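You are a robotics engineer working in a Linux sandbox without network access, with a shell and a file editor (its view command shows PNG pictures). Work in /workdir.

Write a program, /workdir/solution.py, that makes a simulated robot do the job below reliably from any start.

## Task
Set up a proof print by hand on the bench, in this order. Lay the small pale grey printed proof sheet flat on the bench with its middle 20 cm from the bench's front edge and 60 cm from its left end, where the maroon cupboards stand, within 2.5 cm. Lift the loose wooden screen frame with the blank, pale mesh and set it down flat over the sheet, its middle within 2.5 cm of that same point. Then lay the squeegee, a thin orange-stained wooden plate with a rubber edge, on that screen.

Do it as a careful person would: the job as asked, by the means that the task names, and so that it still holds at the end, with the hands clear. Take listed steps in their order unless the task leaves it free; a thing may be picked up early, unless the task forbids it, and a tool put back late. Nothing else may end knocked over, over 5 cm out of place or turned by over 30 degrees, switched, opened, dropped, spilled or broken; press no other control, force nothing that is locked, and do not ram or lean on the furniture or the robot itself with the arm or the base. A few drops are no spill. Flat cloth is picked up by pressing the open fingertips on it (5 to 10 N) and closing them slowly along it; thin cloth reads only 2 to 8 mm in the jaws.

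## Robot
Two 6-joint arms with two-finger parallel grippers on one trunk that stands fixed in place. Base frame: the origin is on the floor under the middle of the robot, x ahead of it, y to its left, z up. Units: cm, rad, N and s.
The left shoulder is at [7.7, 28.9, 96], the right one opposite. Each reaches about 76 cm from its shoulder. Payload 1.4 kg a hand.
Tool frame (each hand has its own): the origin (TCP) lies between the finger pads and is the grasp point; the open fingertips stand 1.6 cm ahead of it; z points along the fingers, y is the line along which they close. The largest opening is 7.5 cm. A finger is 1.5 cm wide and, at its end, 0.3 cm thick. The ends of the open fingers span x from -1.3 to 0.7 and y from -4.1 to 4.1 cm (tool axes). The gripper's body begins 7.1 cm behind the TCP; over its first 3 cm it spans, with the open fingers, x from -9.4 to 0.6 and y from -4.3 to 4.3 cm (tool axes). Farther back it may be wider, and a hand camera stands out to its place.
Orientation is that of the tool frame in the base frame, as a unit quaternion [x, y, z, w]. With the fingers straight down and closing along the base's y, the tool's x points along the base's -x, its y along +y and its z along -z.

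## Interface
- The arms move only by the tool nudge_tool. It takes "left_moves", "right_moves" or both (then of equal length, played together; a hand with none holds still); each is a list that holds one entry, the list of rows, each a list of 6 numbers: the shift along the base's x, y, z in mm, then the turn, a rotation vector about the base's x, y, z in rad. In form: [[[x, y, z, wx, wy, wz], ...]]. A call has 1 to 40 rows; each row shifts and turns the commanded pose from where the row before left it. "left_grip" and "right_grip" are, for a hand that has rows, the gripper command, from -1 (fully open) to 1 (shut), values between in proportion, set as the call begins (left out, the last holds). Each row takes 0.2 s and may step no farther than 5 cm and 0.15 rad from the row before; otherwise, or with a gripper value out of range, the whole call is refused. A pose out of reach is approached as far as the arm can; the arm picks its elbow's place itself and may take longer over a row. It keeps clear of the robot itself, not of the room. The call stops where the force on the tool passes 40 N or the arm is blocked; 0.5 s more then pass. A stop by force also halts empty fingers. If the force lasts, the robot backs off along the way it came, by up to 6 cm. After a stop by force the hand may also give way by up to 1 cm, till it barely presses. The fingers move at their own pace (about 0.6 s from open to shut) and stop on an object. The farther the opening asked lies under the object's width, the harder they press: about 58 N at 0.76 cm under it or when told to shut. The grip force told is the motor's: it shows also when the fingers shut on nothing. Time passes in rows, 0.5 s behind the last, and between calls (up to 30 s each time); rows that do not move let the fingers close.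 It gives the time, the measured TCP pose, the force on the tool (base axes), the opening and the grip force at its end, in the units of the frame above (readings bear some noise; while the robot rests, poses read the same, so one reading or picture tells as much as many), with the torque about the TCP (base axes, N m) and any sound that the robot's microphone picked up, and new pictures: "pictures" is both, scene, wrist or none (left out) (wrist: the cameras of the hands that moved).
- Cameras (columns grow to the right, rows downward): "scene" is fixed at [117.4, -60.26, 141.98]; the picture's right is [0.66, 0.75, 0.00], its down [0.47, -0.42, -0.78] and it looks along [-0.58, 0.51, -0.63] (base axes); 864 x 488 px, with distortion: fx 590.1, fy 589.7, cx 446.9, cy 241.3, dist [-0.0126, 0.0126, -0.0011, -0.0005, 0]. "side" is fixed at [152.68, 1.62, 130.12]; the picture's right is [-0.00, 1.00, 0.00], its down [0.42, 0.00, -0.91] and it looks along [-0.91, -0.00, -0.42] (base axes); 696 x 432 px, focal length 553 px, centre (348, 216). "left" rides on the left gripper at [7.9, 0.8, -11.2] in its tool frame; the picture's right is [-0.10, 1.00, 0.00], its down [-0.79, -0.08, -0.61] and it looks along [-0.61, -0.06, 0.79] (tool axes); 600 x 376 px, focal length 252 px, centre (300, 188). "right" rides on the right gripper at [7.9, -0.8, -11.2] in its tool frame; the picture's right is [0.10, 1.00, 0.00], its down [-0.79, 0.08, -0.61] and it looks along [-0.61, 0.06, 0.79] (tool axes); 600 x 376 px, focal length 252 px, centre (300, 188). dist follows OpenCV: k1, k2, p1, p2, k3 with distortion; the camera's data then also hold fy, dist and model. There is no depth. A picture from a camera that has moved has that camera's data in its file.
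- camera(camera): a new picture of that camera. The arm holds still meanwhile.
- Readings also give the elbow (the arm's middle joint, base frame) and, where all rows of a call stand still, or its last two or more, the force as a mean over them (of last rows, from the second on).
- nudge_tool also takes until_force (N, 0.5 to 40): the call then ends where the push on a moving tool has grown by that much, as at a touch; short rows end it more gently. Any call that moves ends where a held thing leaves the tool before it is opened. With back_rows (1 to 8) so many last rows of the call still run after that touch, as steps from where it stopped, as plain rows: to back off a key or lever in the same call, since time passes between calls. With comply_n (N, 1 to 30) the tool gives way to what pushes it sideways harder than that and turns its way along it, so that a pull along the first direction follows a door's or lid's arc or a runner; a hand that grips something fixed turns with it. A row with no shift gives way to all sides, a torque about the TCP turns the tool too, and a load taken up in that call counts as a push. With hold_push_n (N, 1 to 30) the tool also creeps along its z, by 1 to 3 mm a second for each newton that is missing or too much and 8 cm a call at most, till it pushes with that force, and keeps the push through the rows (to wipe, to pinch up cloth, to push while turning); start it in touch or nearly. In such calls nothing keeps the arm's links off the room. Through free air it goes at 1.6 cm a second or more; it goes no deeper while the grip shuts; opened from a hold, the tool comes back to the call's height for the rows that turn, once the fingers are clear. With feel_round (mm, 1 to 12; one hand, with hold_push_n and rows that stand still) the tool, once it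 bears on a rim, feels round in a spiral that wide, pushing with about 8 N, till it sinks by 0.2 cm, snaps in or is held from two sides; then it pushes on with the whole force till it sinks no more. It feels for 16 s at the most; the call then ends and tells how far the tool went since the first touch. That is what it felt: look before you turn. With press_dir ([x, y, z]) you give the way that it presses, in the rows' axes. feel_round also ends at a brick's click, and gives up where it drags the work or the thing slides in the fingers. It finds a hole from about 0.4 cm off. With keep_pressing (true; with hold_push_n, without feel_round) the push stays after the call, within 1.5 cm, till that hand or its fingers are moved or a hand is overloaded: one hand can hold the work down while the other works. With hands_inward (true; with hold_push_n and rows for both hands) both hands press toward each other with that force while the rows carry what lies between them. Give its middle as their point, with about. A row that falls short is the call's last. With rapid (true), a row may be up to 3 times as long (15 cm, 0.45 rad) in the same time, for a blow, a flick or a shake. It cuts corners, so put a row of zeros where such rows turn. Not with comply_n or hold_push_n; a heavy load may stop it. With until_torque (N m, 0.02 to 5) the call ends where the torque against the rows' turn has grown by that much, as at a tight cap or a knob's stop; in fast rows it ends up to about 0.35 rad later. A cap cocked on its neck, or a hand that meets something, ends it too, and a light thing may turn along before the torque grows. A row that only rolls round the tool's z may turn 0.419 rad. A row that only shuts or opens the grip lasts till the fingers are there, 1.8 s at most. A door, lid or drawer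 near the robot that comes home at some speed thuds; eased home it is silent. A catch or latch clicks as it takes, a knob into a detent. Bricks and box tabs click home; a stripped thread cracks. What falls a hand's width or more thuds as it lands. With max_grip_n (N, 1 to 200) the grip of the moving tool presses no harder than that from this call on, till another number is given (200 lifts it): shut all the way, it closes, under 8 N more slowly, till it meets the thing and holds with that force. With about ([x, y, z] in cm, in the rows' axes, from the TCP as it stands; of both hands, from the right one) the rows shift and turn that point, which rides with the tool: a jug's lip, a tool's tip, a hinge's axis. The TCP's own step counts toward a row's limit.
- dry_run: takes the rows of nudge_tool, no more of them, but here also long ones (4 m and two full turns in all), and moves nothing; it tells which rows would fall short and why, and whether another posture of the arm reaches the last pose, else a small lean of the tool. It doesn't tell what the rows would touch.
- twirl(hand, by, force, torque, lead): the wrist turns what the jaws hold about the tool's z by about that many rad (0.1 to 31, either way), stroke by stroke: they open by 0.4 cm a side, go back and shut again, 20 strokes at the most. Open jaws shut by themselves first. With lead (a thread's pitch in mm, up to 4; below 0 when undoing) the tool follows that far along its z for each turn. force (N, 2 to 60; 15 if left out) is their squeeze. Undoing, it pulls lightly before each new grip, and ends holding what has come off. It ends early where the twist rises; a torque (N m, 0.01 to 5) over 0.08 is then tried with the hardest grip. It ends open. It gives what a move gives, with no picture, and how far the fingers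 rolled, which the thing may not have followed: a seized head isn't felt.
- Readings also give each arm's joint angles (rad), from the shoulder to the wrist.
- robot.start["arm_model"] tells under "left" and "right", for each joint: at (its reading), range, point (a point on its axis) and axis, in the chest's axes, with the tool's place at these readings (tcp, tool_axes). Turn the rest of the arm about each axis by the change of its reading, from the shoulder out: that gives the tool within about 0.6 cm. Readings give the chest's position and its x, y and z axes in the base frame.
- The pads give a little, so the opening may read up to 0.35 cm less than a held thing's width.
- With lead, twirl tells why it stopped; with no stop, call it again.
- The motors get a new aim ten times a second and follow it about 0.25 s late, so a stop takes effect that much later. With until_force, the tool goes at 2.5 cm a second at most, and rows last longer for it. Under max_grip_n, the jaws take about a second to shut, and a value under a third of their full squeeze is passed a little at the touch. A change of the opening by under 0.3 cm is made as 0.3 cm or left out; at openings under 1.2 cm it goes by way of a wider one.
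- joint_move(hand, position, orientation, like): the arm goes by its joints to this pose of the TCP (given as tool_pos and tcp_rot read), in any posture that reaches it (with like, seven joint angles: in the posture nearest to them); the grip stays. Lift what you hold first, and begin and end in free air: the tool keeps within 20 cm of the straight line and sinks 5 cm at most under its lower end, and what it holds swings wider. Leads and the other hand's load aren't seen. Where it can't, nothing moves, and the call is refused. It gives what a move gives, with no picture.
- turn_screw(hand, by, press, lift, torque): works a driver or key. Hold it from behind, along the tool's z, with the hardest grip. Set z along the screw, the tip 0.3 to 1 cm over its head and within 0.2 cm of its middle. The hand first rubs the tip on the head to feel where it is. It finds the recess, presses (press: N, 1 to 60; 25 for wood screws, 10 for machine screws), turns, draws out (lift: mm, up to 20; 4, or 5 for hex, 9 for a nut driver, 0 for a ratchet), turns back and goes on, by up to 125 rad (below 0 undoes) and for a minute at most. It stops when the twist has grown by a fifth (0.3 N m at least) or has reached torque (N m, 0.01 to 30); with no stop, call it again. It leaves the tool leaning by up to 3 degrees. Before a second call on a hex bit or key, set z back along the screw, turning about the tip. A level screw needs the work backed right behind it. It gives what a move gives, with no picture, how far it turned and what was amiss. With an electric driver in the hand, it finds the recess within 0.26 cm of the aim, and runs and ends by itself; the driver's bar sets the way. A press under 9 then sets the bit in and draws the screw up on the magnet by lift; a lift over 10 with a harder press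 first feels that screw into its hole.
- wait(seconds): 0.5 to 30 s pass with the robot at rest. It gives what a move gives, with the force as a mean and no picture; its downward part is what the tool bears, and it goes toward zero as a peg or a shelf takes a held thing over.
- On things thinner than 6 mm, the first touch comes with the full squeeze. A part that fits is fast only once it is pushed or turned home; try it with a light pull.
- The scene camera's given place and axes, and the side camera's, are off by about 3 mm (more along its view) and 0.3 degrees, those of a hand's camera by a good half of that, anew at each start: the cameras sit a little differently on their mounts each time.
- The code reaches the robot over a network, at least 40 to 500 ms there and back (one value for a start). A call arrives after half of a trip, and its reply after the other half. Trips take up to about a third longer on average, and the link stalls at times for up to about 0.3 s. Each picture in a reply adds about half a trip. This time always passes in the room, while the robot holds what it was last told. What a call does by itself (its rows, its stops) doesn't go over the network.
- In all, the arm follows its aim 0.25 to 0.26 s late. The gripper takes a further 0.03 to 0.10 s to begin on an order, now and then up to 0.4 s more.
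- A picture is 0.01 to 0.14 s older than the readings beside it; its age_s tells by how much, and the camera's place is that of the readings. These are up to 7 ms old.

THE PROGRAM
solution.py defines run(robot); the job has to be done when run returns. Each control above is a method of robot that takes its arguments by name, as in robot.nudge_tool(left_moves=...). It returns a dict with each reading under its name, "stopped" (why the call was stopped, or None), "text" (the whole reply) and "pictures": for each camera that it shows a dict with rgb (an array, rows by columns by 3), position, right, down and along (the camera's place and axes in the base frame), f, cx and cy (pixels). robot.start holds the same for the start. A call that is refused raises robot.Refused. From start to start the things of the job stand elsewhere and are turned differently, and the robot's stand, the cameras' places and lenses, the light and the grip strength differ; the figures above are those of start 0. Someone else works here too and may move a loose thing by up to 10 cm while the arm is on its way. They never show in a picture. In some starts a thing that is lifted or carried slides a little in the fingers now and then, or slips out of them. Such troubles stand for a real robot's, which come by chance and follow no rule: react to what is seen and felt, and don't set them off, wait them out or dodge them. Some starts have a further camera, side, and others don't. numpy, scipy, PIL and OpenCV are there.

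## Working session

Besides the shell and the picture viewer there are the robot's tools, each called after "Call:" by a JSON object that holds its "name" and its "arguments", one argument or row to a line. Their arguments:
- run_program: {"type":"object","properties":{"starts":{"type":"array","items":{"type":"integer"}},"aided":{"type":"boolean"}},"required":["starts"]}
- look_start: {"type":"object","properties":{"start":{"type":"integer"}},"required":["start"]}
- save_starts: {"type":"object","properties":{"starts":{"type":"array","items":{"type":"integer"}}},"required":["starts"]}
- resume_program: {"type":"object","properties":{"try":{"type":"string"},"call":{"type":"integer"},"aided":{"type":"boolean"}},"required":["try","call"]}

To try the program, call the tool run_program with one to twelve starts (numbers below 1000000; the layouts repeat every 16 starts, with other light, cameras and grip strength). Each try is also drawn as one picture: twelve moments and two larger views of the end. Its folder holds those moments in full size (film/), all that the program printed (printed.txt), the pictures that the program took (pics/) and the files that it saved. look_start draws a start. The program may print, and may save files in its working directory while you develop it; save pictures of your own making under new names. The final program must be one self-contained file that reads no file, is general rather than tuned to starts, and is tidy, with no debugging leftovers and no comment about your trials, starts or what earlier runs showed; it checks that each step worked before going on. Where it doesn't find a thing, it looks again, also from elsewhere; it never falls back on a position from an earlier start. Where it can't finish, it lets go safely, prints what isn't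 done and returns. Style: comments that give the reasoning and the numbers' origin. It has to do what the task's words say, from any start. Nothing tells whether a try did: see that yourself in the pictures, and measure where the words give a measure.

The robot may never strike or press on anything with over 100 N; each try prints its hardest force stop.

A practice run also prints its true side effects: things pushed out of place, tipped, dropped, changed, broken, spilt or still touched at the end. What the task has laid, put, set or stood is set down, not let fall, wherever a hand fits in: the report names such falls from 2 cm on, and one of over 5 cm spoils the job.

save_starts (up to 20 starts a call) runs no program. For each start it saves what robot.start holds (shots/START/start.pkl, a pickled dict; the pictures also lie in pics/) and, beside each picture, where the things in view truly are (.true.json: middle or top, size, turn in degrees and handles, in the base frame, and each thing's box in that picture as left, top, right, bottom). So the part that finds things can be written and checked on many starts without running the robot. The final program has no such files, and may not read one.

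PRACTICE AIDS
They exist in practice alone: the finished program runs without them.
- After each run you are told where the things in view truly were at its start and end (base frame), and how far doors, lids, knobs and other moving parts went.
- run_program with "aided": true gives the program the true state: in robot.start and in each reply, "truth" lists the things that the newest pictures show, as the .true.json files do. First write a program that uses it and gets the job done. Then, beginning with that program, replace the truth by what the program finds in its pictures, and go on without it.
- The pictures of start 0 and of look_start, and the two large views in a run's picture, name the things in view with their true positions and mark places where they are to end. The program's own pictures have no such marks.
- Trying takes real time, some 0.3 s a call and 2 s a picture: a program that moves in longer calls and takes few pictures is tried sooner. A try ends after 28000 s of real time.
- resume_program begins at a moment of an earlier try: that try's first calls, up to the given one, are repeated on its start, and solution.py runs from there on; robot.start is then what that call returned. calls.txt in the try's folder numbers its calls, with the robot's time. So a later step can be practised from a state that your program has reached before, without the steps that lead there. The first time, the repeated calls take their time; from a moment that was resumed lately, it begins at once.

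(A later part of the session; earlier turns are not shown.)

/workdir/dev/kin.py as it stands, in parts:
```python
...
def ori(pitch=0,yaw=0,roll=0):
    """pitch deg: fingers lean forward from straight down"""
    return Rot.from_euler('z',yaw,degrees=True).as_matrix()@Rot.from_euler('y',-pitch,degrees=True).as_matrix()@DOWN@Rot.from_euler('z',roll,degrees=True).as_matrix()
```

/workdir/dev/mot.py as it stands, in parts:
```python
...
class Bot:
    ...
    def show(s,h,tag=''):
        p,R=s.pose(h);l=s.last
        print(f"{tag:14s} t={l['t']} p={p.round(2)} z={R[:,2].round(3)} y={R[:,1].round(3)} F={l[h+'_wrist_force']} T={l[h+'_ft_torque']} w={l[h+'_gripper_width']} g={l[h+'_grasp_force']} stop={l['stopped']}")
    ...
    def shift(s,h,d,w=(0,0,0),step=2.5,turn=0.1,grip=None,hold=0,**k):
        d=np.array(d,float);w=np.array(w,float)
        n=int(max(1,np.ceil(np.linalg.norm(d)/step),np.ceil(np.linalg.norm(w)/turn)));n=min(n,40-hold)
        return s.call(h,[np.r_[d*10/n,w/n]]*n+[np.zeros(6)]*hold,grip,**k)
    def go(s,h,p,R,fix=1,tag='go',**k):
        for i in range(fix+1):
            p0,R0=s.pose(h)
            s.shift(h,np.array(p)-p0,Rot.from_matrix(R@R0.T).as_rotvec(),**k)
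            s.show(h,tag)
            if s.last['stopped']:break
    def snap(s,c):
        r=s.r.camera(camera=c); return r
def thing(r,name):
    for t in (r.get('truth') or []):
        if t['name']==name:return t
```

```bash
cd /workdir; ls runs runs/002_start4 runs/002_start4/pics; cut -c1-330 runs/002_start4/printed.txt | head -50; head -c 1500 runs/002_start4/calls.txt
```

```text
runs:
002_start4

runs/002_start4:
calls.txt
film
film.png
pics
printed.txt
solution.py

runs/002_start4/pics:
000_left.json
000_left.png
000_right.json
000_right.png
000_scene.json
000_scene.png
000_side.json
000_side.png
007_left.json
007_left.png
012_left.json
012_left.png
013_scene.json
013_scene.png
014_side.json
014_side.png
020_left.json
020_left.png
024_left.json
024_left.png
037_left.json
037_left.png
038_side.json
038_side.png
042_left.json
042_left.png
043_side.json
043_side.png
045_scene.json
045_scene.png
[{'name': 'proof sheet', 'centre': [45.0, 31.0, 75.1], 'corners': [[52.5, 27.5, 75.0], [51.4, 36.2, 75.0], [37.5, 34.5, 75.0], [38.6, 25.8, 75.0]], 'top_z': 75.1, 'own_corners': [[37.5, 34.5, 75.0], [38.6, 25.8, 75.0], [52.5, 27.5, 75.0], [51.4, 36.2, 75.0]], 'lies_open': 1.0}, {'name': 'front bench strip', 'top': [47.5, 17.0, 7
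still          t=1.4 p=[30.56 13.57 96.82] z=[ 0.004  0.004 -1.   ] y=[0.002 1.    0.004] F=[0.3, -0.7, -0.2] T=[0.02, -0.02, -0.05] w=7.5 g=0.1 stop=None
still          t=2.9 p=[30.56 13.57 96.82] z=[ 0.004  0.004 -1.   ] y=[0.002 1.    0.004] F=[0.8, 0.4, -0.6] T=[0.01, -0.01, -0.01] w=7.5 g=0.1 stop=None
t: 2.9
left_tool_pos: [30.56, 13.57, 96.82]
left_tcp_rot: [0.001, 1.0, 0.002, 0.002]
left_wrist_force: [0.8, 0.4, -0.6]
left_mean force: [-0.22, -0.07, 0.07]
left_ft_torque: [0.01, -0.01, -0.01]
left_gripper_width: 7.5
left_grasp_force: 0.1
left_joint angles: [0.518, 0.23, 0.0, 1.614, 1.295, 1.576, 0.517]
left_elbow: [13.0, 25.98, 121.7]
right_tool_pos: [36.3, -15.32, 93.89]
right_tcp_rot: [-0.001, 1.0, 0.004, 0.0]
right_wrist_force: [-0.5, -1.0, 0.1]
right_mean force: [-0.14, -0.16, -0.15]
right_ft_torque: [0.01, 0.02, 0.03]
right_gripper_width: 7.5
right_grasp_force: 0.0
right_joint angles: [0.396, 0.408, 0.0, 1.496, 1.234, 1.564, 0.396]
right_elbow: [17.52, -25.19, 120.19]
left joints allow a turn about the tool's z of: [2.618, -1.571]
chest position: [0.0, 0.0, 96.01]
chest axes: [[1.0, 0.0, 0.0], [0.0, 1.0, 0.0], [0.0, 0.0, 1.0]]
go             t=6.6 p=[40.72 44.76 89.92] z=[ 0.418  0.002 -0.908] y=[0.002 1.    0.002] F=[1.4, -0.5, 0.4] T=[0.02, 0.09, 0.01] w=7.5 g=0.1 stop=None
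go             t=7.7 p=[40.88 44.94 89.75] z=[ 0.422  0.    -0.907] y=[0. 1. 0.] F=[-0.9, -1.3, -0.7] T=[0.04, 0.04, 0.06] w=7.5 g=0.1 stop=None
go             t=8.8 p=[40.92 44.97 89.79] z=[ 0.424  0.    -0.906] y=[0. 1. 0.] F=[-0.5, -2.2, -0.4] T=[0.03, 0.0, 0.06] w=7.5 g=0.0 stop=None
dict_keys(['stopped', 'text', 'taken', 'truth', 'pictures']) taken [{'name': 'proof sheet', 'centre': [45.0, 31.0, 75.1], 'corners': [[52.5, 27.5, 75.0], [51.4, 36.2, 75.0], [37.5, 34.5, 75.0], [38.6, 25.8, 75.0]], 'top_z': 75.1, 'own_corners': [[37.5, 34.5, 75.0], [38.6, 25.8, 75.0], [52.5, 27.5, 75.0], [51.4, 36.2, 75.0]], 'li
go             t=13.7 p=[39.34 45.26 82.15] z=[ 0.869  0.003 -0.494] y=[-0.494  0.015 -0.869] F=[0.4, 0.0, 4.2] T=[-0.04, 0.1, -0.01] w=7.5 g=0.0 stop=None
go             t=14.8 p=[38.9  44.91 81.62] z=[ 0.865  0.001 -0.502] y=[-0.502 -0.002 -0.865] F=[0.6, 0.4, -2.1] T=[0.07, -0.07, -0.04] w=7.5 g=0.1 stop=None
go             t=16.0 p=[38.87 44.88 81.58] z=[ 0.864  0.002 -0.503] y=[-0.503 -0.006 -0.864] F=[1.6, 0.4, -0.1] T=[0.02, -0.07, -0.06] w=7.5 g=0.1 stop=None
go             t=20.5 p=[38.6  45.08 89.32] z=[ 0.635 -0.009 -0.772] y=[-0.552  0.694 -0.462] F=[-0.3, -0.7, -3.1] T=[0.0, -0.08, 0.01] w=7.5 g=0.0 stop=None
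go             t=23.4 p=[42.09 31.05 83.7 ] z=[ 0.193 -0.008 -0.981] y=[ 0.003  1.    -0.008] F=[-1.4, -0.1, -0.1] T=[-0.05, -0.05, 0.02] w=4.5 g=0.0 stop=None
go             t=24.5 p=[41.99 31.09 83.14] z=[ 0.167  0.003 -0.986] y=[0.006 1.    0.004] F=[-4.2, 0.6, 2.3] T=[-0.02, 0.0, -0.03] w=4.5 g=0.1 stop=None
go             t=25.6 p=[42.1  31.06 83.15] z=[ 0.173  0.001 -0.985] y=[0.006 1.    0.003] F=[2.9, 1.7, 0.4] T=[0.03, 0.08, -0.01] w=4.5 g=0.1 stop=None
go             t=27.8 p=[44.64 31.03 78.59] z=[ 0.175  0.002 -0.985] y=[-0.     1.     0.002] F=[-5.7, 0.0, 1.7] T=[0.02, 0.06, -0.03] w=4.5 g=0.0 stop=None
go             t=28.9 p=[45.17 31.01 78.63] z=[ 0.175  0.002 -0.985] y=[-0.     1.     0.002] F=[-4.1, 0.5, 1.5] T=[0.03, -0.05, -0.03] w=4.5 g=0.0 stop=None
down           t=31.0 p=[45.16 31.03 78.32] z=[ 0.171  0.002 -0.985] y=[-0.     1.     0.002] F=[-3.2, -0.4, 0.8] T=[0.02, 0.01, -0.03] w=4.5 g=0.2 stop=None
down           t=32.5 p=[45.15 31.02 77.95] z=[ 0.169  0.002 -0.986] y=[-0.     1.     0.002] F=[-2.5, 0.2, 0.7] T=[0.05, 0.05, -0.02] w=4.5 g=0.1 stop=None
down           t=34.0 p=[45.31 31.   77.66] z=[ 0.173  0.002 -0.985] y=[-0.     1.     0.002] F=[-0.6, 0.5, 1.1] T=[0.02, 0.04, -0.05] w=4.5 g=0.1 stop=None
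down           t=35.5 p=[45.51 31.02 77.33] z=[ 0.181  0.002 -0.983] y=[-0.     1.     0.002] F=[0.0, 0.5, 1.4] T=[0.04, 0.02, -0.04] w=4.5 g=0.1 stop=None
down           t=37.0 p=[45.51 30.97 76.87] z=[ 0.179  0.002 -0.984] y=[-0.     1.     0.002] F=[0.2, -0.2, 1.7] T=[0.03, 0.04, 0.0] w=4.5 g=0.0 stop=None
down           t=38.5 p=[45.54 30.98 76.73] z=[ 0.181  0.002 -0.983] y=[-0.     1.     0.002] F=[-0.1, 1.1, 4.7] T=[-0.08, 0.0, 0.01] w=4.5 g=0.0 stop=None
down           t=40.0 p=[45.54 30.99 76.71] z=[ 0.181  0.002 -0.983] y=[-0.     1.     0.002] F=[-1.7, 0.5, 5.2] T=[-0.08, 0.03, -0.02] w=4.5 g=0.0 stop=None
down           t=41.6 p=[45.54 31.02 76.69] z=[ 0.181  0.002 -0.983] y=[-0.     1.     0.002] F=[-1.4, 0.7, 6.9] T=[-0.08, 0.06, 0.0] w=4.5 g=0.1 stop=None
down           t=43.1 p=[45.49 30.99 76.65] z=[ 0.181  0.002 -0.983] y=[-0.     1.     0.002] F=[-2.4, 0.0, 8.9] T=[-0.17, 0.13, -0.03] w=4.5 g=0.1 stop=None
down           t=44.6 p=[45.5  30.97 76.62] z=[ 0.181  0.002 -0.983] y=[-0.     1.     0.002] F=[-5.3, 0.2, 11.7] T=[-0.18, 0.07, -0.03] w=4.5 g=0.0 stop=None
drag           t=51.2 p=[55.74 21.24 76.69] z=[ 0.189 -0.004 -0.982] y=[ 0.     1.    -0.004] F=[-12.6, 3.6, 7.5] T=[-0.08, -0.03, -0.06] w=4.5 g=0.1 stop=None
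{'name': 'proof sheet', 'centre': [55.3, 21.4, 75.0], 'corners': [[62.8, 17.9, 75.0], [61.7, 26.6, 75.0], [47.8, 24.9, 75.0], [48.9, 16.2, 75.0]], 'top_z': 75.1, 'own_corners': [[47.8, 24.9, 75.0], [48.9, 16.2, 75.0], [62.8, 17.9, 75.0], [61.7, 26.6, 75.0]], 'lies_open': 1.0}
1 1.4 s nudge_tool
2 2.9 s nudge_tool
3 6.6 s nudge_tool
4 7.7 s nudge_tool
5 8.8 s nudge_tool
6 9.2 s camera
7 13.7 s nudge_tool
8 14.8 s nudge_tool
9 16.0 s nudge_tool
10 16.4 s camera
11 17.0 s camera
12 17.6 s camera
13 20.5 s nudge_tool
14 23.4 s nudge_tool
15 24.5 s nudge_tool
16 25.6 s nudge_tool
17 26.0 s camera
18 27.8 s nudge_tool
19 28.9 s nudge_tool
20 29.3 s camera
21 31.0 s nudge_tool
22 32.5 s nudge_tool
23 34.0 s nudge_tool
24 35.5 s nudge_tool
25 37.0 s nudge_tool
26 38.5 s nudge_tool
27 40.0 s nudge_tool
28 41.6 s nudge_tool
29 43.1 s nudge_tool
30 44.6 s nudge_tool
31 45.0 s camera
32 45.6 s camera
33 51.2 s nudge_tool
34 51.6 s camera
35 52.2 s camera
36 54.9 s nudge_tool
37 55.3 s camera
```

View /workdir/runs/002_start4/film.png

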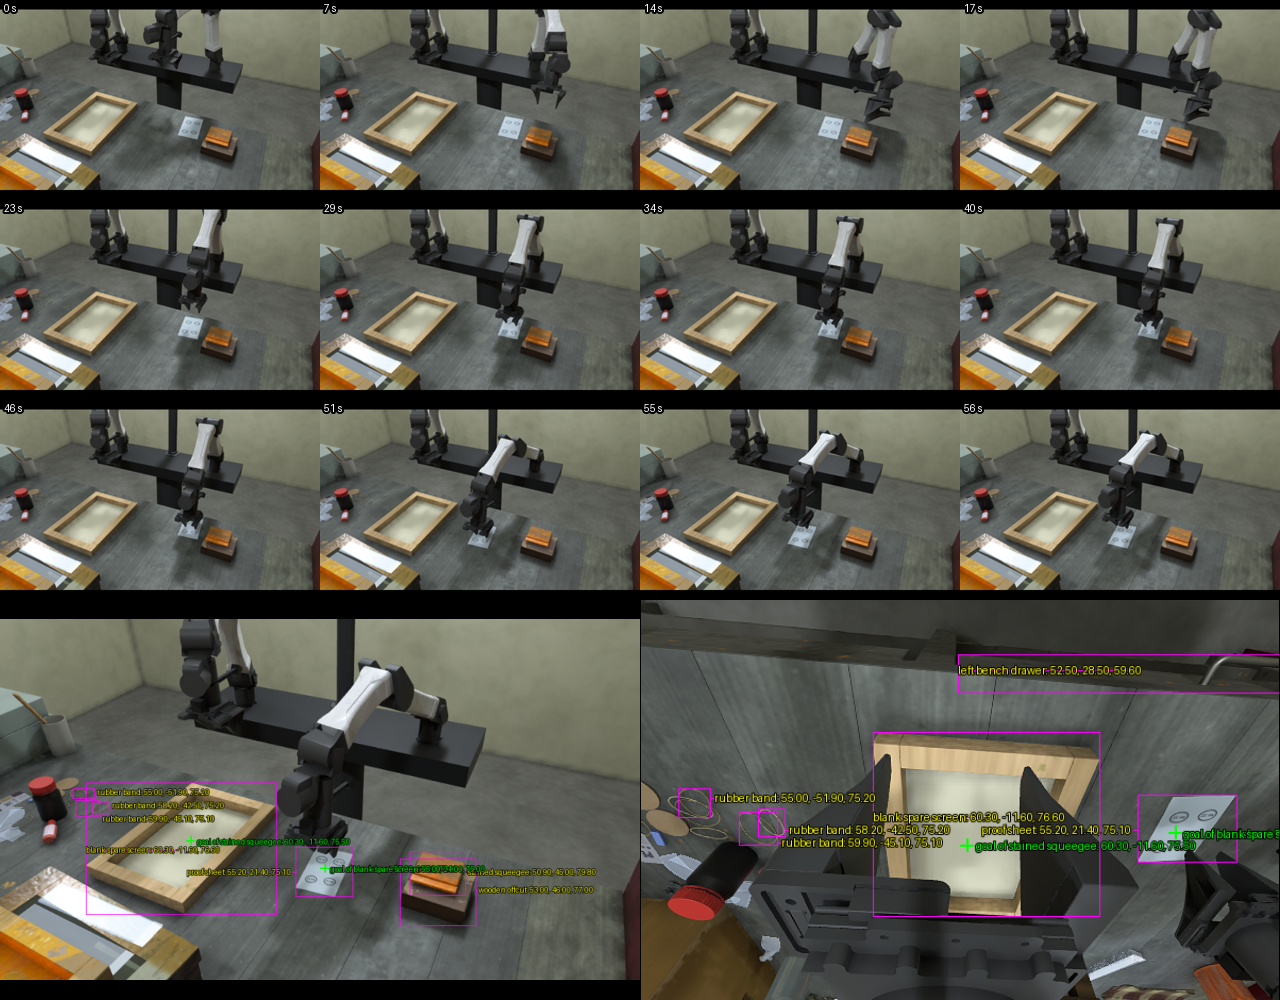

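```bash
cd /workdir; cat > dev/mont.py <<'E'
import sys,cv2,numpy as np
# mont.py out cols width files...
out,cols,w=sys.argv[1],int(sys.argv[2]),int(sys.argv[3]);ims=[]
for f in sys.argv[4:]:
    im=cv2.imread(f);h=int(w*0.627);s=min(w/im.shape[1],h/im.shape[0]);im=cv2.resize(im,None,fx=s,fy=s,interpolation=cv2.INTER_AREA if s<1 else cv2.INTER_CUBIC)
    c=np.zeros((h,w,3),np.uint8);c[:im.shape[0],:im.shape[1]]=im[:h,:w];cv2.putText(c,f.split('/')[-1][:-4],(4,16),0,0.55,(0,255,255),1);ims.append(c)
while len(ims)%cols:ims.append(ims[0]*0)
cv2.imwrite(f'/workdir/pics/{out}.png',np.vstack([np.hstack(ims[i:i+cols]) for i in range(0,len(ims),cols)]))
E
cd runs/002_start4/pics; python3 /workdir/dev/mont.py a 3 600 007_left.png 012_left.png 014_side.png 020_left.png 037_left.png 038_side.png
```

```text
(no output)
```

View /workdir/pics/a.png

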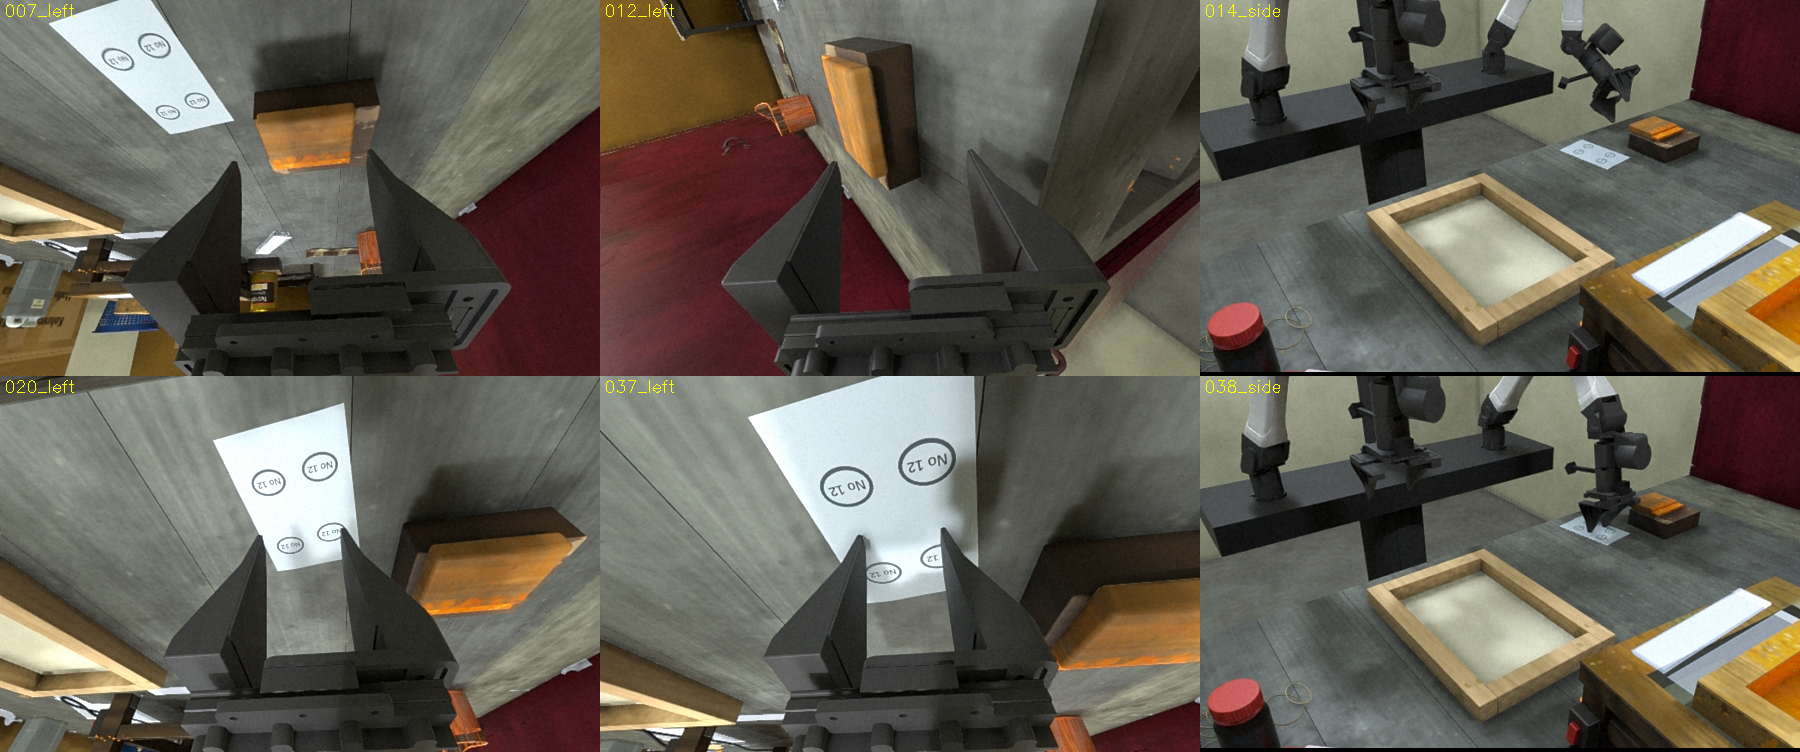

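```bash
cd /workdir; cat > dev/e2.py <<'E'
def tr(b,name,c='scene'):
    r=b.snap(c); t=thing(r,name); print('   ',{k:v for k,v in (t or {}).items() if k not in('box','name','size')}); return t
def run(robot):
    np.set_printoptions(suppress=True,linewidth=200)
    b=Bot(robot); b.last=robot.wait(seconds=0.5)
    b.go('right',[28,-32,98],ori(0),fix=0)
    g=np.array([60.3,-11.6+11.25,77.2])
    b.go('left',g+[-2,0,8],ori(35),fix=1,grip=-1); b.snap('left')
    b.go('left',g,ori(35),fix=1,step=1); b.snap('left'); b.snap('side')
    b.shift('left',[0,0,0],hold=4,grip=1); b.show('left','shut'); tr(b,'blank spare screen')
    for i in range(6):
        b.shift('left',[0,0,1.5],step=0.5,hold=3); b.show('left','lift'); print(b.last['left_mean force']); tr(b,'blank spare screen','side')
    b.snap('left')
    b.shift('left',[-5.3,32.6,0],step=1.5,hold=3); b.show('left','carry'); tr(b,'blank spare screen','side')
    for i in range(7):
        b.shift('left',[0,0,-1.4],step=0.5,hold=3); b.show('left','lower'); print(b.last['left_mean force']); tr(b,'blank spare screen','side')
    b.shift('left',[0,0,0],hold=4,grip=-0.8); b.show('left','open'); tr(b,'blank spare screen')
    b.shift('left',[-3,0,10]); tr(b,'blank spare screen')
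E
cat dev/kin.py dev/mot.py dev/e2.py > solution.py
```

```text
(no output)
```

Call:
{"name": "resume_program", "arguments": {
  "try": "002_start4",
  "call": 36,
  "aided": true
}}

```text
start 4: the program crashed; ended at 78 s after 16 calls; force stops 0; side effects: spare screen is still touched; picture: runs/003_start4/film.png
truly, at the start (base frame, cm): proof sheet middle [45.0, 31.0, 75.1], its own corners [[37.5, 34.5, 75.0], [38.6, 25.8, 75.0], [52.5, 27.5, 75.0], [51.4, 36.2, 75.0]], 100% lying open; front bench strip top [47.5, 17.0, 75.0], turned -90.0 degrees; blank spare screen middle [60.3, -11.6, 76.6], turned 0.0 degrees; stained squeegee middle [50.9, 45.0, 79.8], turned -90.0 degrees; rubber band middle [58.2, -42.5, 75.2]; rubber band middle [59.9, -45.1, 75.1]; wooden offcut middle [53.0, 46.0, 77.0], turned -90.0 degrees; rubber band middle [55.0, -51.9, 75.2]
truly, at the end (base frame, cm): proof sheet middle [55.2, 21.4, 75.1], its own corners [[47.8, 24.9, 75.0], [48.8, 16.2, 75.0], [62.7, 17.9, 75.0], [61.7, 26.6, 75.0]], 100% lying open; front bench strip top [47.5, 17.0, 75.0], turned -90.0 degrees; blank spare screen middle [59.7, -11.2, 77.0], turned -1.0 degrees; stained squeegee middle [50.9, 45.0, 79.8], turned -90.0 degrees; plastic sleeve middle [90.1, 2.0, 75.0], its own corners [[91.8, -9.2, 75.0], [92.8, 13.0, 75.0], [88.4, 13.2, 75.0], [87.4, -9.0, 75.0]], 100% lying open; plastic sleeve middle [90.3, 2.2, 75.1], its own corners [[91.9, -9.0, 75.0], [93.1, 13.2, 75.3], [88.7, 13.4, 75.0], [87.5, -8.8, 75.0]], 100% lying open; plastic sleeve middle [90.5, 2.4, 75.1], its own corners [[92.0, -8.8, 75.1], [93.4, 13.3, 75.3], [89.0, 13.6, 75.1], [87.7, -8.5, 75.1]], 100% lying open; left bench drawer middle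 [52.5, 28.5, 59.6], slid to 0.0 (shut 0.0, open 32.0); plastic sleeve middle [93.4, -0.8, 89.7], its own corners [[91.3, 10.3, 89.7], [91.2, -11.9, 89.7], [95.6, -11.9, 89.7], [95.7, 10.3, 89.7]], 100% lying open; plastic sleeve middle [93.5, -0.6, 89.7], its own corners [[91.1, 10.5, 89.7], [91.4, -11.7, 89.7], [95.8, -11.7, 89.7], [95.5, 10.5, 89.7]], 100% lying open; plastic sleeve middle [93.5, -0.8, 89.5], its own corners [[91.2, 10.3, 89.5], [91.5, -11.9, 89.5], [95.9, -11.9, 89.5], [95.6, 10.3, 89.5]], 100% lying open; plastic sleeve middle [93.5, -0.7, 89.7], its own corners [[91.3, 10.4, 89.7], [91.3, -11.8, 89.7], [95.7, -11.8, 89.7], [95.7, 10.4, 89.7]], 98% lying open; plastic sleeve middle [93.5, -0.8, 89.6], its own corners [[91.2, 10.3, 89.6], [91.5, -11.9, 89.6], [95.9, -11.9, 89.6], [95.6, 10.3, 89.6]], 100% lying open; plastic sleeve middle [93.6, -0.7, 89.5], its own corners [[91.3, 10.4, 89.5], [91.4, -11.8, 89.5], [95.8, -11.8, 89.5], [95.7, 10.4, 89.5]], 100% lying open; plastic sleeve middle [93.5, -0.6, 89.8], its own corners [[91.3, 10.5, 89.8], [91.3, -11.7, 89.8], [95.7, -11.7, 89.8], [95.7, 10.5, 89.8]], 100% lying open; plastic sleeve middle [93.6, -0.6, 89.6], its own corners [[91.2, 10.5, 89.6], [91.5, -11.7, 89.6], [95.9, -11.7, 89.6], [95.6, 10.5, 89.6]], 100% lying open
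truly, parts that move: left bench drawer slides from 0 (shut) to 320 (open) mm: 0 at the start, 0 to 0 on the way, 0 at the end
go             t=58.8 p=[ 28.23 -32.11  97.86] z=[ 0.004  0.004 -1.   ] y=[0.002 1.    0.004] F=[2.5, 1.2, 1.0] T=[-0.01, 0.03, -0.07] w=7.5 g=0.2 stop=None
go             t=61.7 p=[58.77 -0.52 86.79] z=[ 0.599 -0.016 -0.8  ] y=[ 0.007  1.    -0.015] F=[1.2, -0.3, 0.3] T=[-0.02, 0.06, -0.07] w=7.5 g=0.0 stop=None
go             t=62.8 p=[58.3  -0.45 85.18] z=[ 0.576  0.001 -0.817] y=[-0.002  1.    -0.001] F=[-3.1, 2.6, 0.9] T=[-0.03, 0.05, -0.01] w=7.5 g=0.1 stop=None
go             t=66.3 p=[60.29 -0.54 77.47] z=[ 0.576  0.004 -0.817] y=[-0.003  1.     0.003] F=[0.2, -1.0, 2.2] T=[0.02, 0.02, -0.01] w=7.5 g=0.1 stop=None
go             t=67.4 p=[60.47 -0.47 77.29] z=[ 0.579  0.003 -0.815] y=[-0.004  1.     0.001] F=[1.6, -1.1, -0.2] T=[0.04, 0.01, 0.05] w=7.5 g=0.1 stop=None
shut           t=70.9 p=[60.58 -0.43 77.2 ] z=[ 0.576 -0.001 -0.817] y=[-0.013  1.    -0.011] F=[-3.6, 1.3, 2.1] T=[-0.34, -0.11, 0.09] w=2.98 g=51.4 stop=None
    {'centre': [60.3, -11.8, 76.6], 'yaw': 0.0, 'tilt': 0, 'foot_top_z': [75.0, 78.2]}
lift           t=73.6 p=[60.34 -0.2  77.59] z=[ 0.569  0.005 -0.822] y=[-0.012  1.    -0.002] F=[-1.9, 0.5, -0.5] T=[-0.18, -0.12, 0.12] w=2.98 g=51.7 stop=None
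[-2.26, 1.14, -0.81]
    {'centre': [60.1, -11.5, 76.8], 'yaw': 0.0, 'tilt': 1, 'foot_top_z': [75.0, 78.5]}
lift           t=76.3 p=[60.02  0.12 78.06] z=[ 0.557  0.018 -0.831] y=[-0.012  1.     0.013] F=[-1.8, 0.4, -3.2] T=[0.02, -0.4, 0.1] w=2.98 g=51.6 stop=None
[-0.99, 0.64, -2.47]
    {'centre': [59.7, -11.2, 77.0], 'yaw': -1.0, 'tilt': 2, 'foot_top_z': [75.0, 79.0]}
lift           t=78.2 p=[60.03  0.14 78.11] z=[ 0.557  0.018 -0.831] y=[-0.012  1.     0.013] F=[0.6, -1.2, -3.8] T=[0.06, -0.4, 0.07] w=2.98 g=51.9 stop=None
Traceback (most recent call last):
  File "solution.py", line 70, in run
    b.shift('left',[0,0,1.5],step=0.5,hold=3); b.show('left','lift'); print(b.last['left_mean force']); tr(b,'blank spare screen','side')
                                                                            ~~~~~~^^^^^^^^^^^^^^^^^^^
KeyError: 'left_mean force'
```

```bash
cd /workdir; ls runs/003_start4/pics | grep png; tail -5 runs/003_start4/calls.txt; cd runs/003_start4/pics; python3 /workdir/dev/mont.py a 3 600 $(ls *.png | tail -6)
```

```text
052_left.png
056_left.png
057_side.png
059_scene.png
061_side.png
064_side.png
48 73.6 s nudge_tool
49 74.0 s camera
50 76.3 s nudge_tool
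51 76.7 s camera
52 78.2 s nudge_tool
```

View /workdir/pics/a.png

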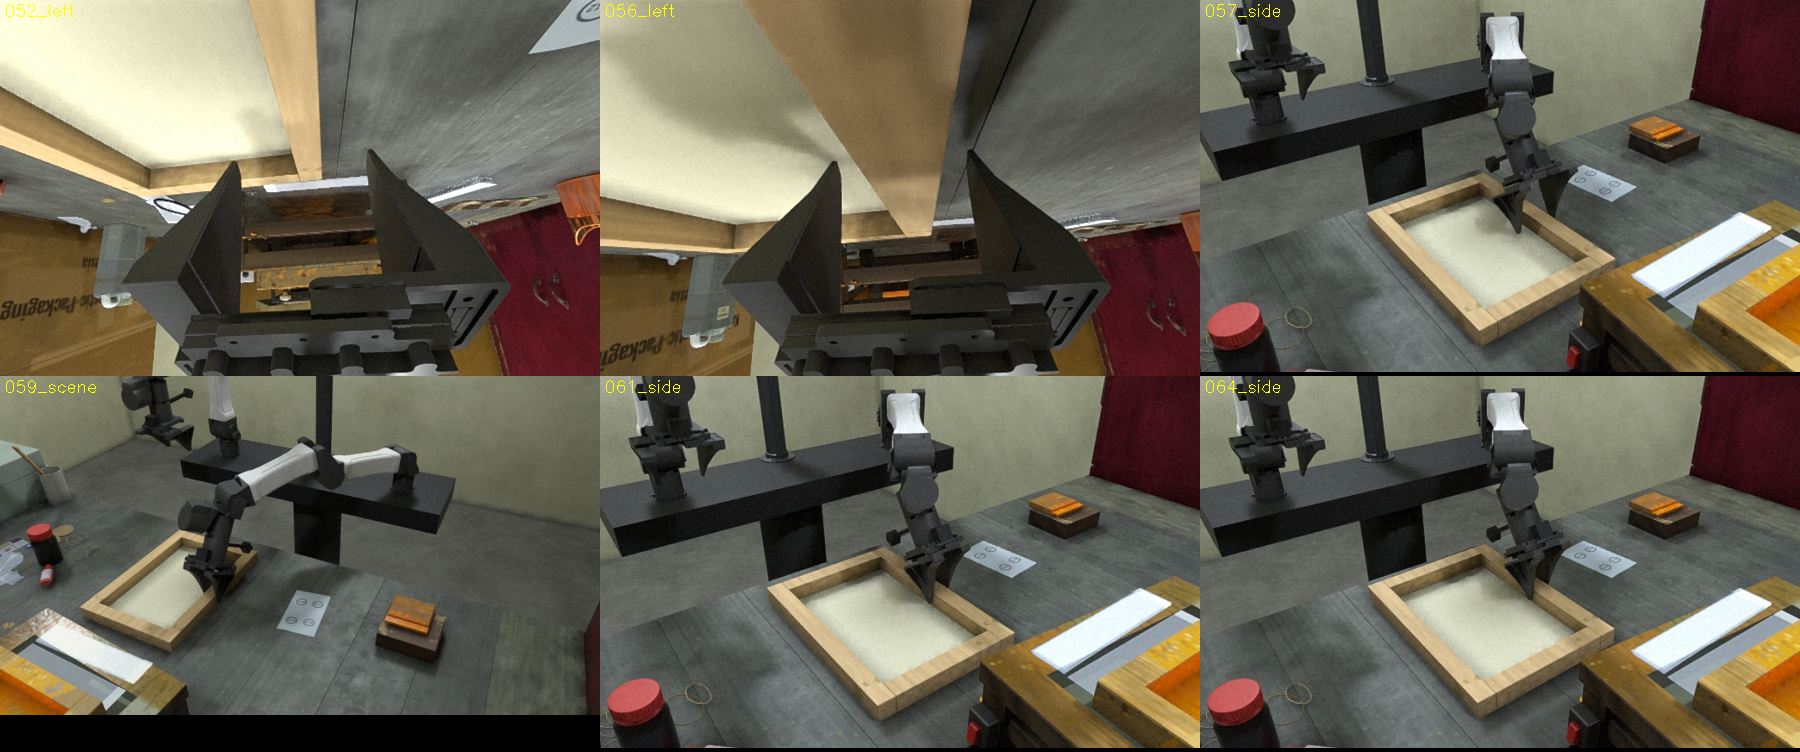

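```bash
cd /workdir; cat > dev/e2.py <<'E'
def tr(b,name,c='scene'):
    r=b.snap(c); t=thing(r,name); print('   ',{k:v for k,v in (t or {}).items() if k not in('box','name','size')}); return t
def run(robot):
    np.set_printoptions(suppress=True,linewidth=200)
    b=Bot(robot); print(robot.start['text'][:300], robot.start['text'][-400:]); b.last=robot.wait(seconds=0.5)
    for i in range(4):
        b.shift('left',[-0.7,0.7,1.5],step=0.5,hold=3); b.show('left','lift'); print(b.last.get('left_mean force')); tr(b,'blank spare screen','side')
    b.snap('left')
    b.shift('left',[-2.5,29.8,0],step=1.5,hold=3); b.show('left','carry'); tr(b,'blank spare screen','side')
    for i in range(7):
        b.shift('left',[0,0,-1.4],step=0.5,hold=3); b.show('left','lower'); print(b.last.get('left_mean force')); tr(b,'blank spare screen','side')
    b.shift('left',[0,0,0],hold=4,grip=0); b.show('left','open'); tr(b,'blank spare screen')
    b.shift('left',[-3,0,10]); tr(b,'blank spare screen')
E
cat dev/kin.py dev/mot.py dev/e2.py > solution.py
```

```text
(no output)
```

Call:
{"name": "resume_program", "arguments": {
  "try": "003_start4",
  "call": 52,
  "aided": true
}}

```text
start 4: the program ran to its end; ended at 123 s after 30 calls; force stops 0; side effects: none; picture: runs/004_start4/film.png
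truly, at the start (base frame, cm): proof sheet middle [45.0, 31.0, 75.1], its own corners [[37.5, 34.5, 75.0], [38.6, 25.8, 75.0], [52.5, 27.5, 75.0], [51.4, 36.2, 75.0]], 100% lying open; front bench strip top [47.5, 17.0, 75.0], turned -90.0 degrees; blank spare screen middle [60.3, -11.6, 76.6], turned 0.0 degrees; stained squeegee middle [50.9, 45.0, 79.8], turned -90.0 degrees; rubber band middle [58.2, -42.5, 75.2]; rubber band middle [59.9, -45.1, 75.1]; wooden offcut middle [53.0, 46.0, 77.0], turned -90.0 degrees; rubber band middle [55.0, -51.9, 75.2]
truly, at the end (base frame, cm): proof sheet middle [55.3, 21.4, 75.0], its own corners [[47.8, 24.9, 75.0], [48.9, 16.2, 75.0], [62.7, 17.9, 75.0], [61.7, 26.6, 75.0]], 100% lying open; front bench strip top [47.5, 17.0, 75.0], turned -90.0 degrees; blank spare screen middle [53.2, 21.2, 76.6], turned -2.0 degrees; stained squeegee middle [50.9, 45.0, 79.8], turned -90.0 degrees; wooden offcut middle [53.0, 46.0, 77.0], turned -90.0 degrees; left bench drawer middle [52.5, 28.5, 59.6], slid to 0.0 (shut 0.0, open 32.0); rubber band middle [58.2, -42.5, 75.2]; rubber band middle [55.0, -51.9, 75.2]; rubber band middle [59.9, -45.1, 75.1]; rubber band middle [56.1, -52.9, 75.2]; rubber band middle [57.1, -52.7, 75.1]; red jar lid middle [65.8, -50.2, 84.5], turned -90.0 degrees; cardboard disc middle [53.8, -59.6, 75.1], turned -90.0 degrees
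truly, parts that move: left bench drawer slides from 0 (shut) to 320 (open) mm: 0 at the start, 0 to 0 on the way, 0 at the end
, 79.9], 'yaw': -2.0, 'tilt': 7, 'foot_top_z': [76.2, 83.6]}
carry          t=97.4 p=[52.68 33.49 83.12] z=[ 0.479  0.052 -0.877] y=[-0.006  0.998  0.056] F=[6.3, -0.7, -6.4] T=[0.58, 0.07, 0.07] w=2.98 g=51.9 stop=None
    {'centre': [52.2, 22.1, 81.8], 'yaw': -1.0, 'tilt': 4, 'foot_top_z': [78.7, 84.9]}
lower          t=100.1 p=[53.2  33.51 83.04] z=[ 0.504  0.054 -0.862] y=[-0.007  0.998  0.058] F=[1.3, -0.3, -3.3] T=[0.59, 0.0, 0.09] w=2.98 g=52.1 stop=None
[1.46, -0.34, -2.76]
    {'centre': [52.8, 22.1, 81.7], 'yaw': -1.0, 'tilt': 4, 'foot_top_z': [79.2, 84.3]}
lower          t=102.8 p=[53.24 33.44 81.74] z=[ 0.504  0.051 -0.862] y=[-0.005  0.998  0.057] F=[0.8, -1.0, -3.1] T=[0.58, 0.08, 0.04] w=2.98 g=51.6 stop=None
[1.46, -0.24, -2.38]
    {'centre': [52.8, 22.1, 80.4], 'yaw': -1.0, 'tilt': 4, 'foot_top_z': [77.9, 83.0]}
lower          t=105.6 p=[53.14 33.47 80.34] z=[ 0.504  0.051 -0.862] y=[-0.005  0.998  0.057] F=[0.2, 0.0, -2.4] T=[0.58, 0.05, 0.03] w=2.98 g=51.7 stop=None
[0.34, -0.2, -2.26]
    {'centre': [52.7, 22.1, 79.0], 'yaw': -1.0, 'tilt': 4, 'foot_top_z': [76.5, 81.6]}
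lower          t=108.3 p=[53.17 33.51 78.98] z=[ 0.504  0.051 -0.862] y=[-0.005  0.998  0.057] F=[0.3, -0.3, -2.3] T=[0.61, 0.05, 0.03] w=2.98 g=51.8 stop=None
[0.05, -0.1, -2.56]
    {'centre': [52.7, 22.1, 77.7], 'yaw': -1.0, 'tilt': 4, 'foot_top_z': [75.1, 80.2]}
lower          t=111.0 p=[53.34 33.   78.07] z=[ 0.513  0.023 -0.858] y=[0.006 1.    0.031] F=[-0.5, -0.1, 0.2] T=[0.25, 0.27, -0.06] w=2.98 g=51.7 stop=None
[-1.19, 0.36, -0.18]
    {'centre': [52.8, 21.6, 77.1], 'yaw': -2.0, 'tilt': 2, 'foot_top_z': [75.0, 79.3]}
lower          t=113.7 p=[53.53 32.72 77.18] z=[ 0.522 -0.005 -0.853] y=[0.012 1.    0.001] F=[0.1, 0.9, 0.9] T=[-0.06, 0.21, -0.15] w=2.98 g=51.5 stop=None
[0.14, 0.49, 1.04]
    {'centre': [52.9, 21.3, 76.7], 'yaw': -2.0, 'tilt': 0, 'foot_top_z': [75.0, 78.4]}
lower          t=116.5 p=[53.79 32.58 76.93] z=[ 0.532 -0.009 -0.847] y=[ 0.011  1.    -0.003] F=[-4.1, 1.3, 6.8] T=[-0.16, 0.25, -0.16] w=2.98 g=51.7 stop=None
[-3.67, 0.9, 7.1]
    {'centre': [53.2, 21.2, 76.6], 'yaw': -2.0, 'tilt': 0, 'foot_top_z': [75.0, 78.2]}
open           t=119.2 p=[54.77 32.69 76.97] z=[ 0.567 -0.003 -0.824] y=[0.01  1.    0.003] F=[-2.9, 0.6, 3.9] T=[-0.01, 0.1, -0.12] w=3.78 g=0.2 stop=None
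    {'centre': [53.2, 21.2, 76.6], 'yaw': -2.0, 'tilt': 0, 'foot_top_z': [75.0, 78.2]}
    {'centre': [53.2, 21.2, 76.6], 'yaw': -2.0, 'tilt': 0, 'foot_top_z': [75.0, 78.2]}
```

```bash
cd /workdir; head -c 3000 runs/004_start4/printed.txt; tail -3 runs/004_start4/calls.txt
```

```text
t: 78.2
left_tool_pos: [60.03, 0.14, 78.12]
left_tcp_rot: [-0.004, 0.957, 0.008, 0.291]
left_wrist_force: [1.3, -1.1, -5.3]
left_ft_torque: [0.04, -0.41, 0.05]
left_gripper_width: 2.98
left_grasp_force: 52.4
left_joint angles: [0.557, 1.466, 0.0, 0.264, 0.902, 1.885, 0.482]
left_elbow: [30.0, 15.08, 002]
right_wrist_force: [2.5, 0.0, 0.9]
right_ft_torque: [-0.01, -0.01, -0.04]
right_gripper_width: 7.5
right_grasp_force: 0.0
right_joint angles: [-0.082, -0.023, 0.0, 1.854, 1.307, 1.567, -0.08]
right_elbow: [7.41, -30.11, 122.38]
left joints allow a turn about the tool's z of: [0.0, -1.571]
chest position: [0.01, 0.0, 96.01]
chest axes: [[1.0, 0.0, -0.0001], [0.0, 1.0, 0.0], [0.0001, 0.0, 1.0]]
lift           t=81.9 p=[58.55  1.28 78.62] z=[ 0.53   0.033 -0.847] y=[-0.011  0.999  0.032] F=[7.9, -5.6, -3.6] T=[0.03, -0.13, 0.14] w=2.98 g=52.1 stop=None
[11.32, -7.27, -5.11]
    {'centre': [58.1, -10.1, 77.2], 'yaw': -1.0, 'tilt': 3, 'foot_top_z': [75.0, 79.5]}
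lift           t=84.9 p=[57.3   2.47 79.51] z=[ 0.508  0.053 -0.86 ] y=[0.004 0.998 0.063] F=[8.3, -5.3, -5.5] T=[0.27, -0.19, 0.02] w=2.98 g=51.6 stop=None
[9.17, -6.71, -5.61]
    {'centre': [56.7, -8.9, 77.7], 'yaw': -2.0, 'tilt': 5, 'foot_top_z': [75.0, 80.5]}
lift           t=87.8 p=[56.17  3.52 80.47] z=[ 0.488  0.069 -0.87 ] y=[0.011 0.996 0.085] F=[7.3, -6.1, -6.9] T=[0.43, -0.09, -0.04] w=2.98 g=51.5 stop=None
[8.35, -6.04, -6.12]
    {'centre': [55.4, -7.8, 78.4], 'yaw': -2.0, 'tilt': 6, 'foot_top_z': [75.0, 81.9]}
lift           t=90.7 p=[55.2   4.34 82.03] z=[ 0.481  0.078 -0.873] y=[0.013 0.995 0.096] F=[5.0, -4.8, -5.3] T=[0.5, -0.01, 0.03] w=2.98 g=51.9 stop=None
[6.05, -4.67, -5.63]
    {'centre': [54.4, -6.9, 79.9], 'yaw': -2.0, 'tilt': 7, 'foot_top_z': [76.2, 83.6]}
carry          t=97.4 p=[52.68 33.49 83.12] z=[ 0.479  0.052 -0.877] y=[-0.006  0.998  0.056] F=[6.3, -0.7, -6.4] T=[0.58, 0.07, 0.07] w=2.98 g=51.9 stop=None
    {'centre': [52.2, 22.1, 81.8], 'yaw': -1.0, 'tilt': 4, 'foot_top_z': [78.7, 84.9]}
lower          t=100.1 p=[53.2  33.51 83.04] z=[ 0.504  0.054 -0.862] y=[-0.007  0.998  0.058] F=[1.3, -0.3, -3.3] T=[0.59, 0.0, 0.09] w=2.98 g=52.1 stop=None
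[1.46, -0.34, -2.76]
    {'centre': [52.8, 22.1, 81.7], 'yaw': -1.0, 'tilt': 4, 'foot_top_z': [79.2, 84.3]}
lower          t=102.8 p=[53.24 33.44 81.74] z=[ 0.504  0.051 -0.862] y=[-0.005  0.998  0.057] F=[0.8, -1.0, -3.1] T=[0.58, 0.08, 0.04] w=2.98 g=51.6 stop=None
[1.46, -0.24, -2.38]
    {'centre': [52.8, 22.1, 80.4], 'yaw': -1.0, 'tilt': 4, 'foot_top_z': [77.9, 83.0]}
lower          t=105.6 p=[53.14 33.47 80.34] z=[ 0.504  0.051 -0.862] y=[-0.005  0.998  0.057] F=[0.2, 0.0, -2.4] T=[0.58, 0.05, 0.03] w=2.98 g=51.7 stop=None
[0.34, -0.2, -2.26]
    {'centre': [52.7, 22.1, 79.0], 'yaw': -1.0, 'tilt': 4, 'foot_top_z': [76.5, 81.6]}
lower          t=108.3 p=[53.17 33.51 78.98] z=[ 0.504  0.051 -0.862] y=[-0.005  0.998  0.057] F=[0.3, -0.3, -2.3] T=[0.61, 0.05, 0.03] w=2.98 g=51.8 stop=None
[0.05, -0.1, -2.56]
    {'80 119.6 s camera
81 121.7 s nudge_tool
82 122.1 s camera
```

```bash
cd /workdir; cat > dev/e3.py <<'E'
def tr(b,name,c='scene'):
    r=b.snap(c); t=thing(r,name); print('   ',{k:v for k,v in (t or {}).items() if k not in('box','name','size')},(thing(r,'wooden offcut') or {}).get('centre')); return t
def run(robot):
    np.set_printoptions(suppress=True,linewidth=200)
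    b=Bot(robot); b.last=robot.wait(seconds=0.5)
    S='stained squeegee'
    sq=np.array([50.9,45,79.8])
    b.go('left',sq+[0,0,7],ori(15),fix=1,grip=0.2)
    b.go('left',sq+[0,0,3.6],ori(15),fix=0); b.snap('left')
    b.shift('left',[0,0,-3],step=0.15,until_force=4);b.show('left','touch'); print(b.last['text'][:200]); b.snap('left')
    b.shift('left',[-1.6,0,0],step=0.2,hold=2);b.show('left','drag'); tr(b,S)
    b.shift('left',[0,0,4],step=1);b.show('left','up'); t=tr(b,S)
    back=t['centre'][0]-4.45
    R=ori(68,0,-90)
    b.go('left',[back-4,45,88],ori(45,0,-45),fix=0)
    b.go('left',[back-4,45,82],R,fix=0,grip=-0.2)
    b.go('left',[back-3,45,81],R,fix=1); b.snap('left')
    b.go('left',[back+0.9,45,79.8],R,fix=1,step=0.5); b.snap('left'); tr(b,S,'side')
    b.shift('left',[0,0,0],hold=6,grip=1,max_grip_n=10); b.show('left','shut'); b.snap('left'); tr(b,S,'side')
    for i in range(3):
        b.shift('left',[0,0,1.2],step=0.3); b.show('left','lift'); tr(b,S,'side')
    b.shift('left',[0,0,0],hold=3,grip=1,max_grip_n=200); b.show('left','shut'); b.snap('left')
    b.shift('left',[0,0,3],step=0.5); b.show('left','lift'); t=tr(b,S,'side'); b.snap('left')
E
cat dev/kin.py dev/mot.py dev/e3.py > solution.py
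```

```text
(no output)
```

Call:
{"name": "resume_program", "arguments": {
  "try": "004_start4",
  "call": 81,
  "aided": true
}}

```text
start 4: the program ran to its end; ended at 169 s after 34 calls; force stops 0; side effects: squeegee is still touched; picture: runs/005_start4/film.png
truly, at the start (base frame, cm): proof sheet middle [45.0, 31.0, 75.1], its own corners [[37.5, 34.5, 75.0], [38.6, 25.8, 75.0], [52.5, 27.5, 75.0], [51.4, 36.2, 75.0]], 100% lying open; front bench strip top [47.5, 17.0, 75.0], turned -90.0 degrees; blank spare screen middle [60.3, -11.6, 76.6], turned 0.0 degrees; stained squeegee middle [50.9, 45.0, 79.8], turned -90.0 degrees; rubber band middle [58.2, -42.5, 75.2]; rubber band middle [59.9, -45.1, 75.1]; wooden offcut middle [53.0, 46.0, 77.0], turned -90.0 degrees; rubber band middle [55.0, -51.9, 75.2]
truly, at the end (base frame, cm): front bench strip top [47.5, 17.0, 75.0], turned -90.0 degrees; blank spare screen middle [53.2, 21.2, 76.6], turned -2.0 degrees; stained squeegee middle [51.6, 44.7, 83.6], turned -92.0 degrees; wooden offcut middle [54.2, 46.0, 77.0], turned -91.0 degrees; left bench drawer middle [52.5, 28.5, 59.6], slid to 0.0 (shut 0.0, open 32.0); rubber band middle [58.2, -42.5, 75.2]; rubber band middle [55.0, -51.9, 75.2]; rubber band middle [59.9, -45.1, 75.1]; rubber band middle [56.1, -52.9, 75.2]; rubber band middle [57.1, -52.7, 75.1]; red jar lid middle [65.8, -50.2, 84.5], turned -90.0 degrees; cardboard disc middle [53.8, -59.6, 75.1], turned -90.0 degrees
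truly, parts that move: left bench drawer slides from 0 (shut) to 320 (open) mm: 0 at the start, 0 to 0 on the way, 0 at the end
  -0.709] y=[-0.501  0.714 -0.489] F=[3.1, 2.7, -2.7] T=[0.03, -0.01, -0.07] w=2.98 g=0.1 stop=None
go             t=141.9 p=[42.69 45.05 82.67] z=[ 0.931  0.015 -0.364] y=[-0.364  0.005 -0.931] F=[0.3, 0.4, 4.3] T=[0.01, 0.18, 0.04] w=4.48 g=0.0 stop=None
go             t=143.0 p=[43.04 45.11 80.65] z=[ 0.924  0.003 -0.382] y=[-0.382 -0.01  -0.924] F=[-1.8, -0.8, 3.5] T=[-0.02, 0.06, 0.01] w=4.48 g=0.0 stop=None
go             t=144.1 p=[43.32 44.77 80.72] z=[ 0.926 -0.006 -0.378] y=[-0.378 -0.004 -0.926] F=[-3.0, -0.3, 2.2] T=[0.01, 0.01, -0.08] w=4.48 g=0.0 stop=None
go             t=147.5 p=[47.32 45.12 80.12] z=[ 0.929  0.    -0.371] y=[-0.371  0.002 -0.929] F=[-5.5, -1.1, 5.0] T=[0.09, -0.04, -0.07] w=4.5 g=0.5 stop=None
go             t=148.6 p=[47.34 45.02 79.87] z=[ 0.926 -0.003 -0.378] y=[-0.378  0.002 -0.926] F=[-5.6, -1.9, 5.6] T=[0.06, -0.02, -0.02] w=4.5 g=0.1 stop=None
    {'centre': [51.2, 45.0, 79.8], 'yaw': -90.0, 'tilt': 0, 'foot_top_z': [79.0, 80.7]} [53.4, 46.0, 77.0]
shut           t=153.7 p=[47.65 45.12 80.24] z=[ 0.934 -0.002 -0.357] y=[-0.357  0.003 -0.934] F=[-2.4, -0.6, 2.5] T=[-0.11, -0.04, 0.01] w=2.3 g=10.2 stop=None
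    {'centre': [51.7, 45.0, 79.9], 'yaw': -91.0, 'tilt': 1, 'foot_top_z': [79.0, 80.8]} [54.1, 46.0, 77.0]
lift           t=157.1 p=[47.8  45.23 81.02] z=[ 0.934 -0.002 -0.358] y=[-0.358  0.    -0.934] F=[0.4, 0.5, -2.5] T=[-0.1, -0.12, -0.01] w=2.06 g=8.0 stop=None
    {'centre': [52.0, 45.0, 80.2], 'yaw': -92.0, 'tilt': 7, 'foot_top_z': [78.8, 81.6]} [54.2, 46.0, 77.0]
lift           t=159.9 p=[47.9  45.2  82.37] z=[ 0.934  0.002 -0.357] y=[-0.357  0.003 -0.934] F=[1.1, 0.6, -3.4] T=[0.04, -0.14, 0.04] w=1.7 g=9.1 stop=None
    {'centre': [52.1, 44.9, 80.8], 'yaw': -92.0, 'tilt': 19, 'foot_top_z': [78.5, 83.0]} [54.2, 46.0, 77.0]
lift           t=162.2 p=[47.57 44.99 82.82] z=[ 0.925  0.    -0.381] y=[-0.381 -0.008 -0.925] F=[1.6, 1.7, -4.2] T=[-0.04, -0.05, 0.01] w=1.68 g=8.6 stop=None
    {'centre': [51.7, 44.7, 81.0], 'yaw': -92.0, 'tilt': 22, 'foot_top_z': [78.5, 83.5]} [54.2, 46.0, 77.0]
shut           t=164.6 p=[47.52 45.04 82.85] z=[ 0.922  0.    -0.386] y=[-0.386 -0.008 -0.922] F=[0.9, 0.7, -1.7] T=[0.01, 0.04, 0.04] w=1.62 g=52.3 stop=None
lift           t=167.3 p=[47.52 45.04 85.51] z=[ 0.92  -0.001 -0.393] y=[-0.393 -0.011 -0.92 ] F=[2.3, 1.7, -4.8] T=[0.02, -0.02, 0.03] w=1.62 g=51.5 stop=None
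    {'centre': [51.6, 44.7, 83.6], 'yaw': -92.0, 'tilt': 23, 'foot_top_z': [81.1, 86.2]} [54.2, 46.0, 77.0]
```

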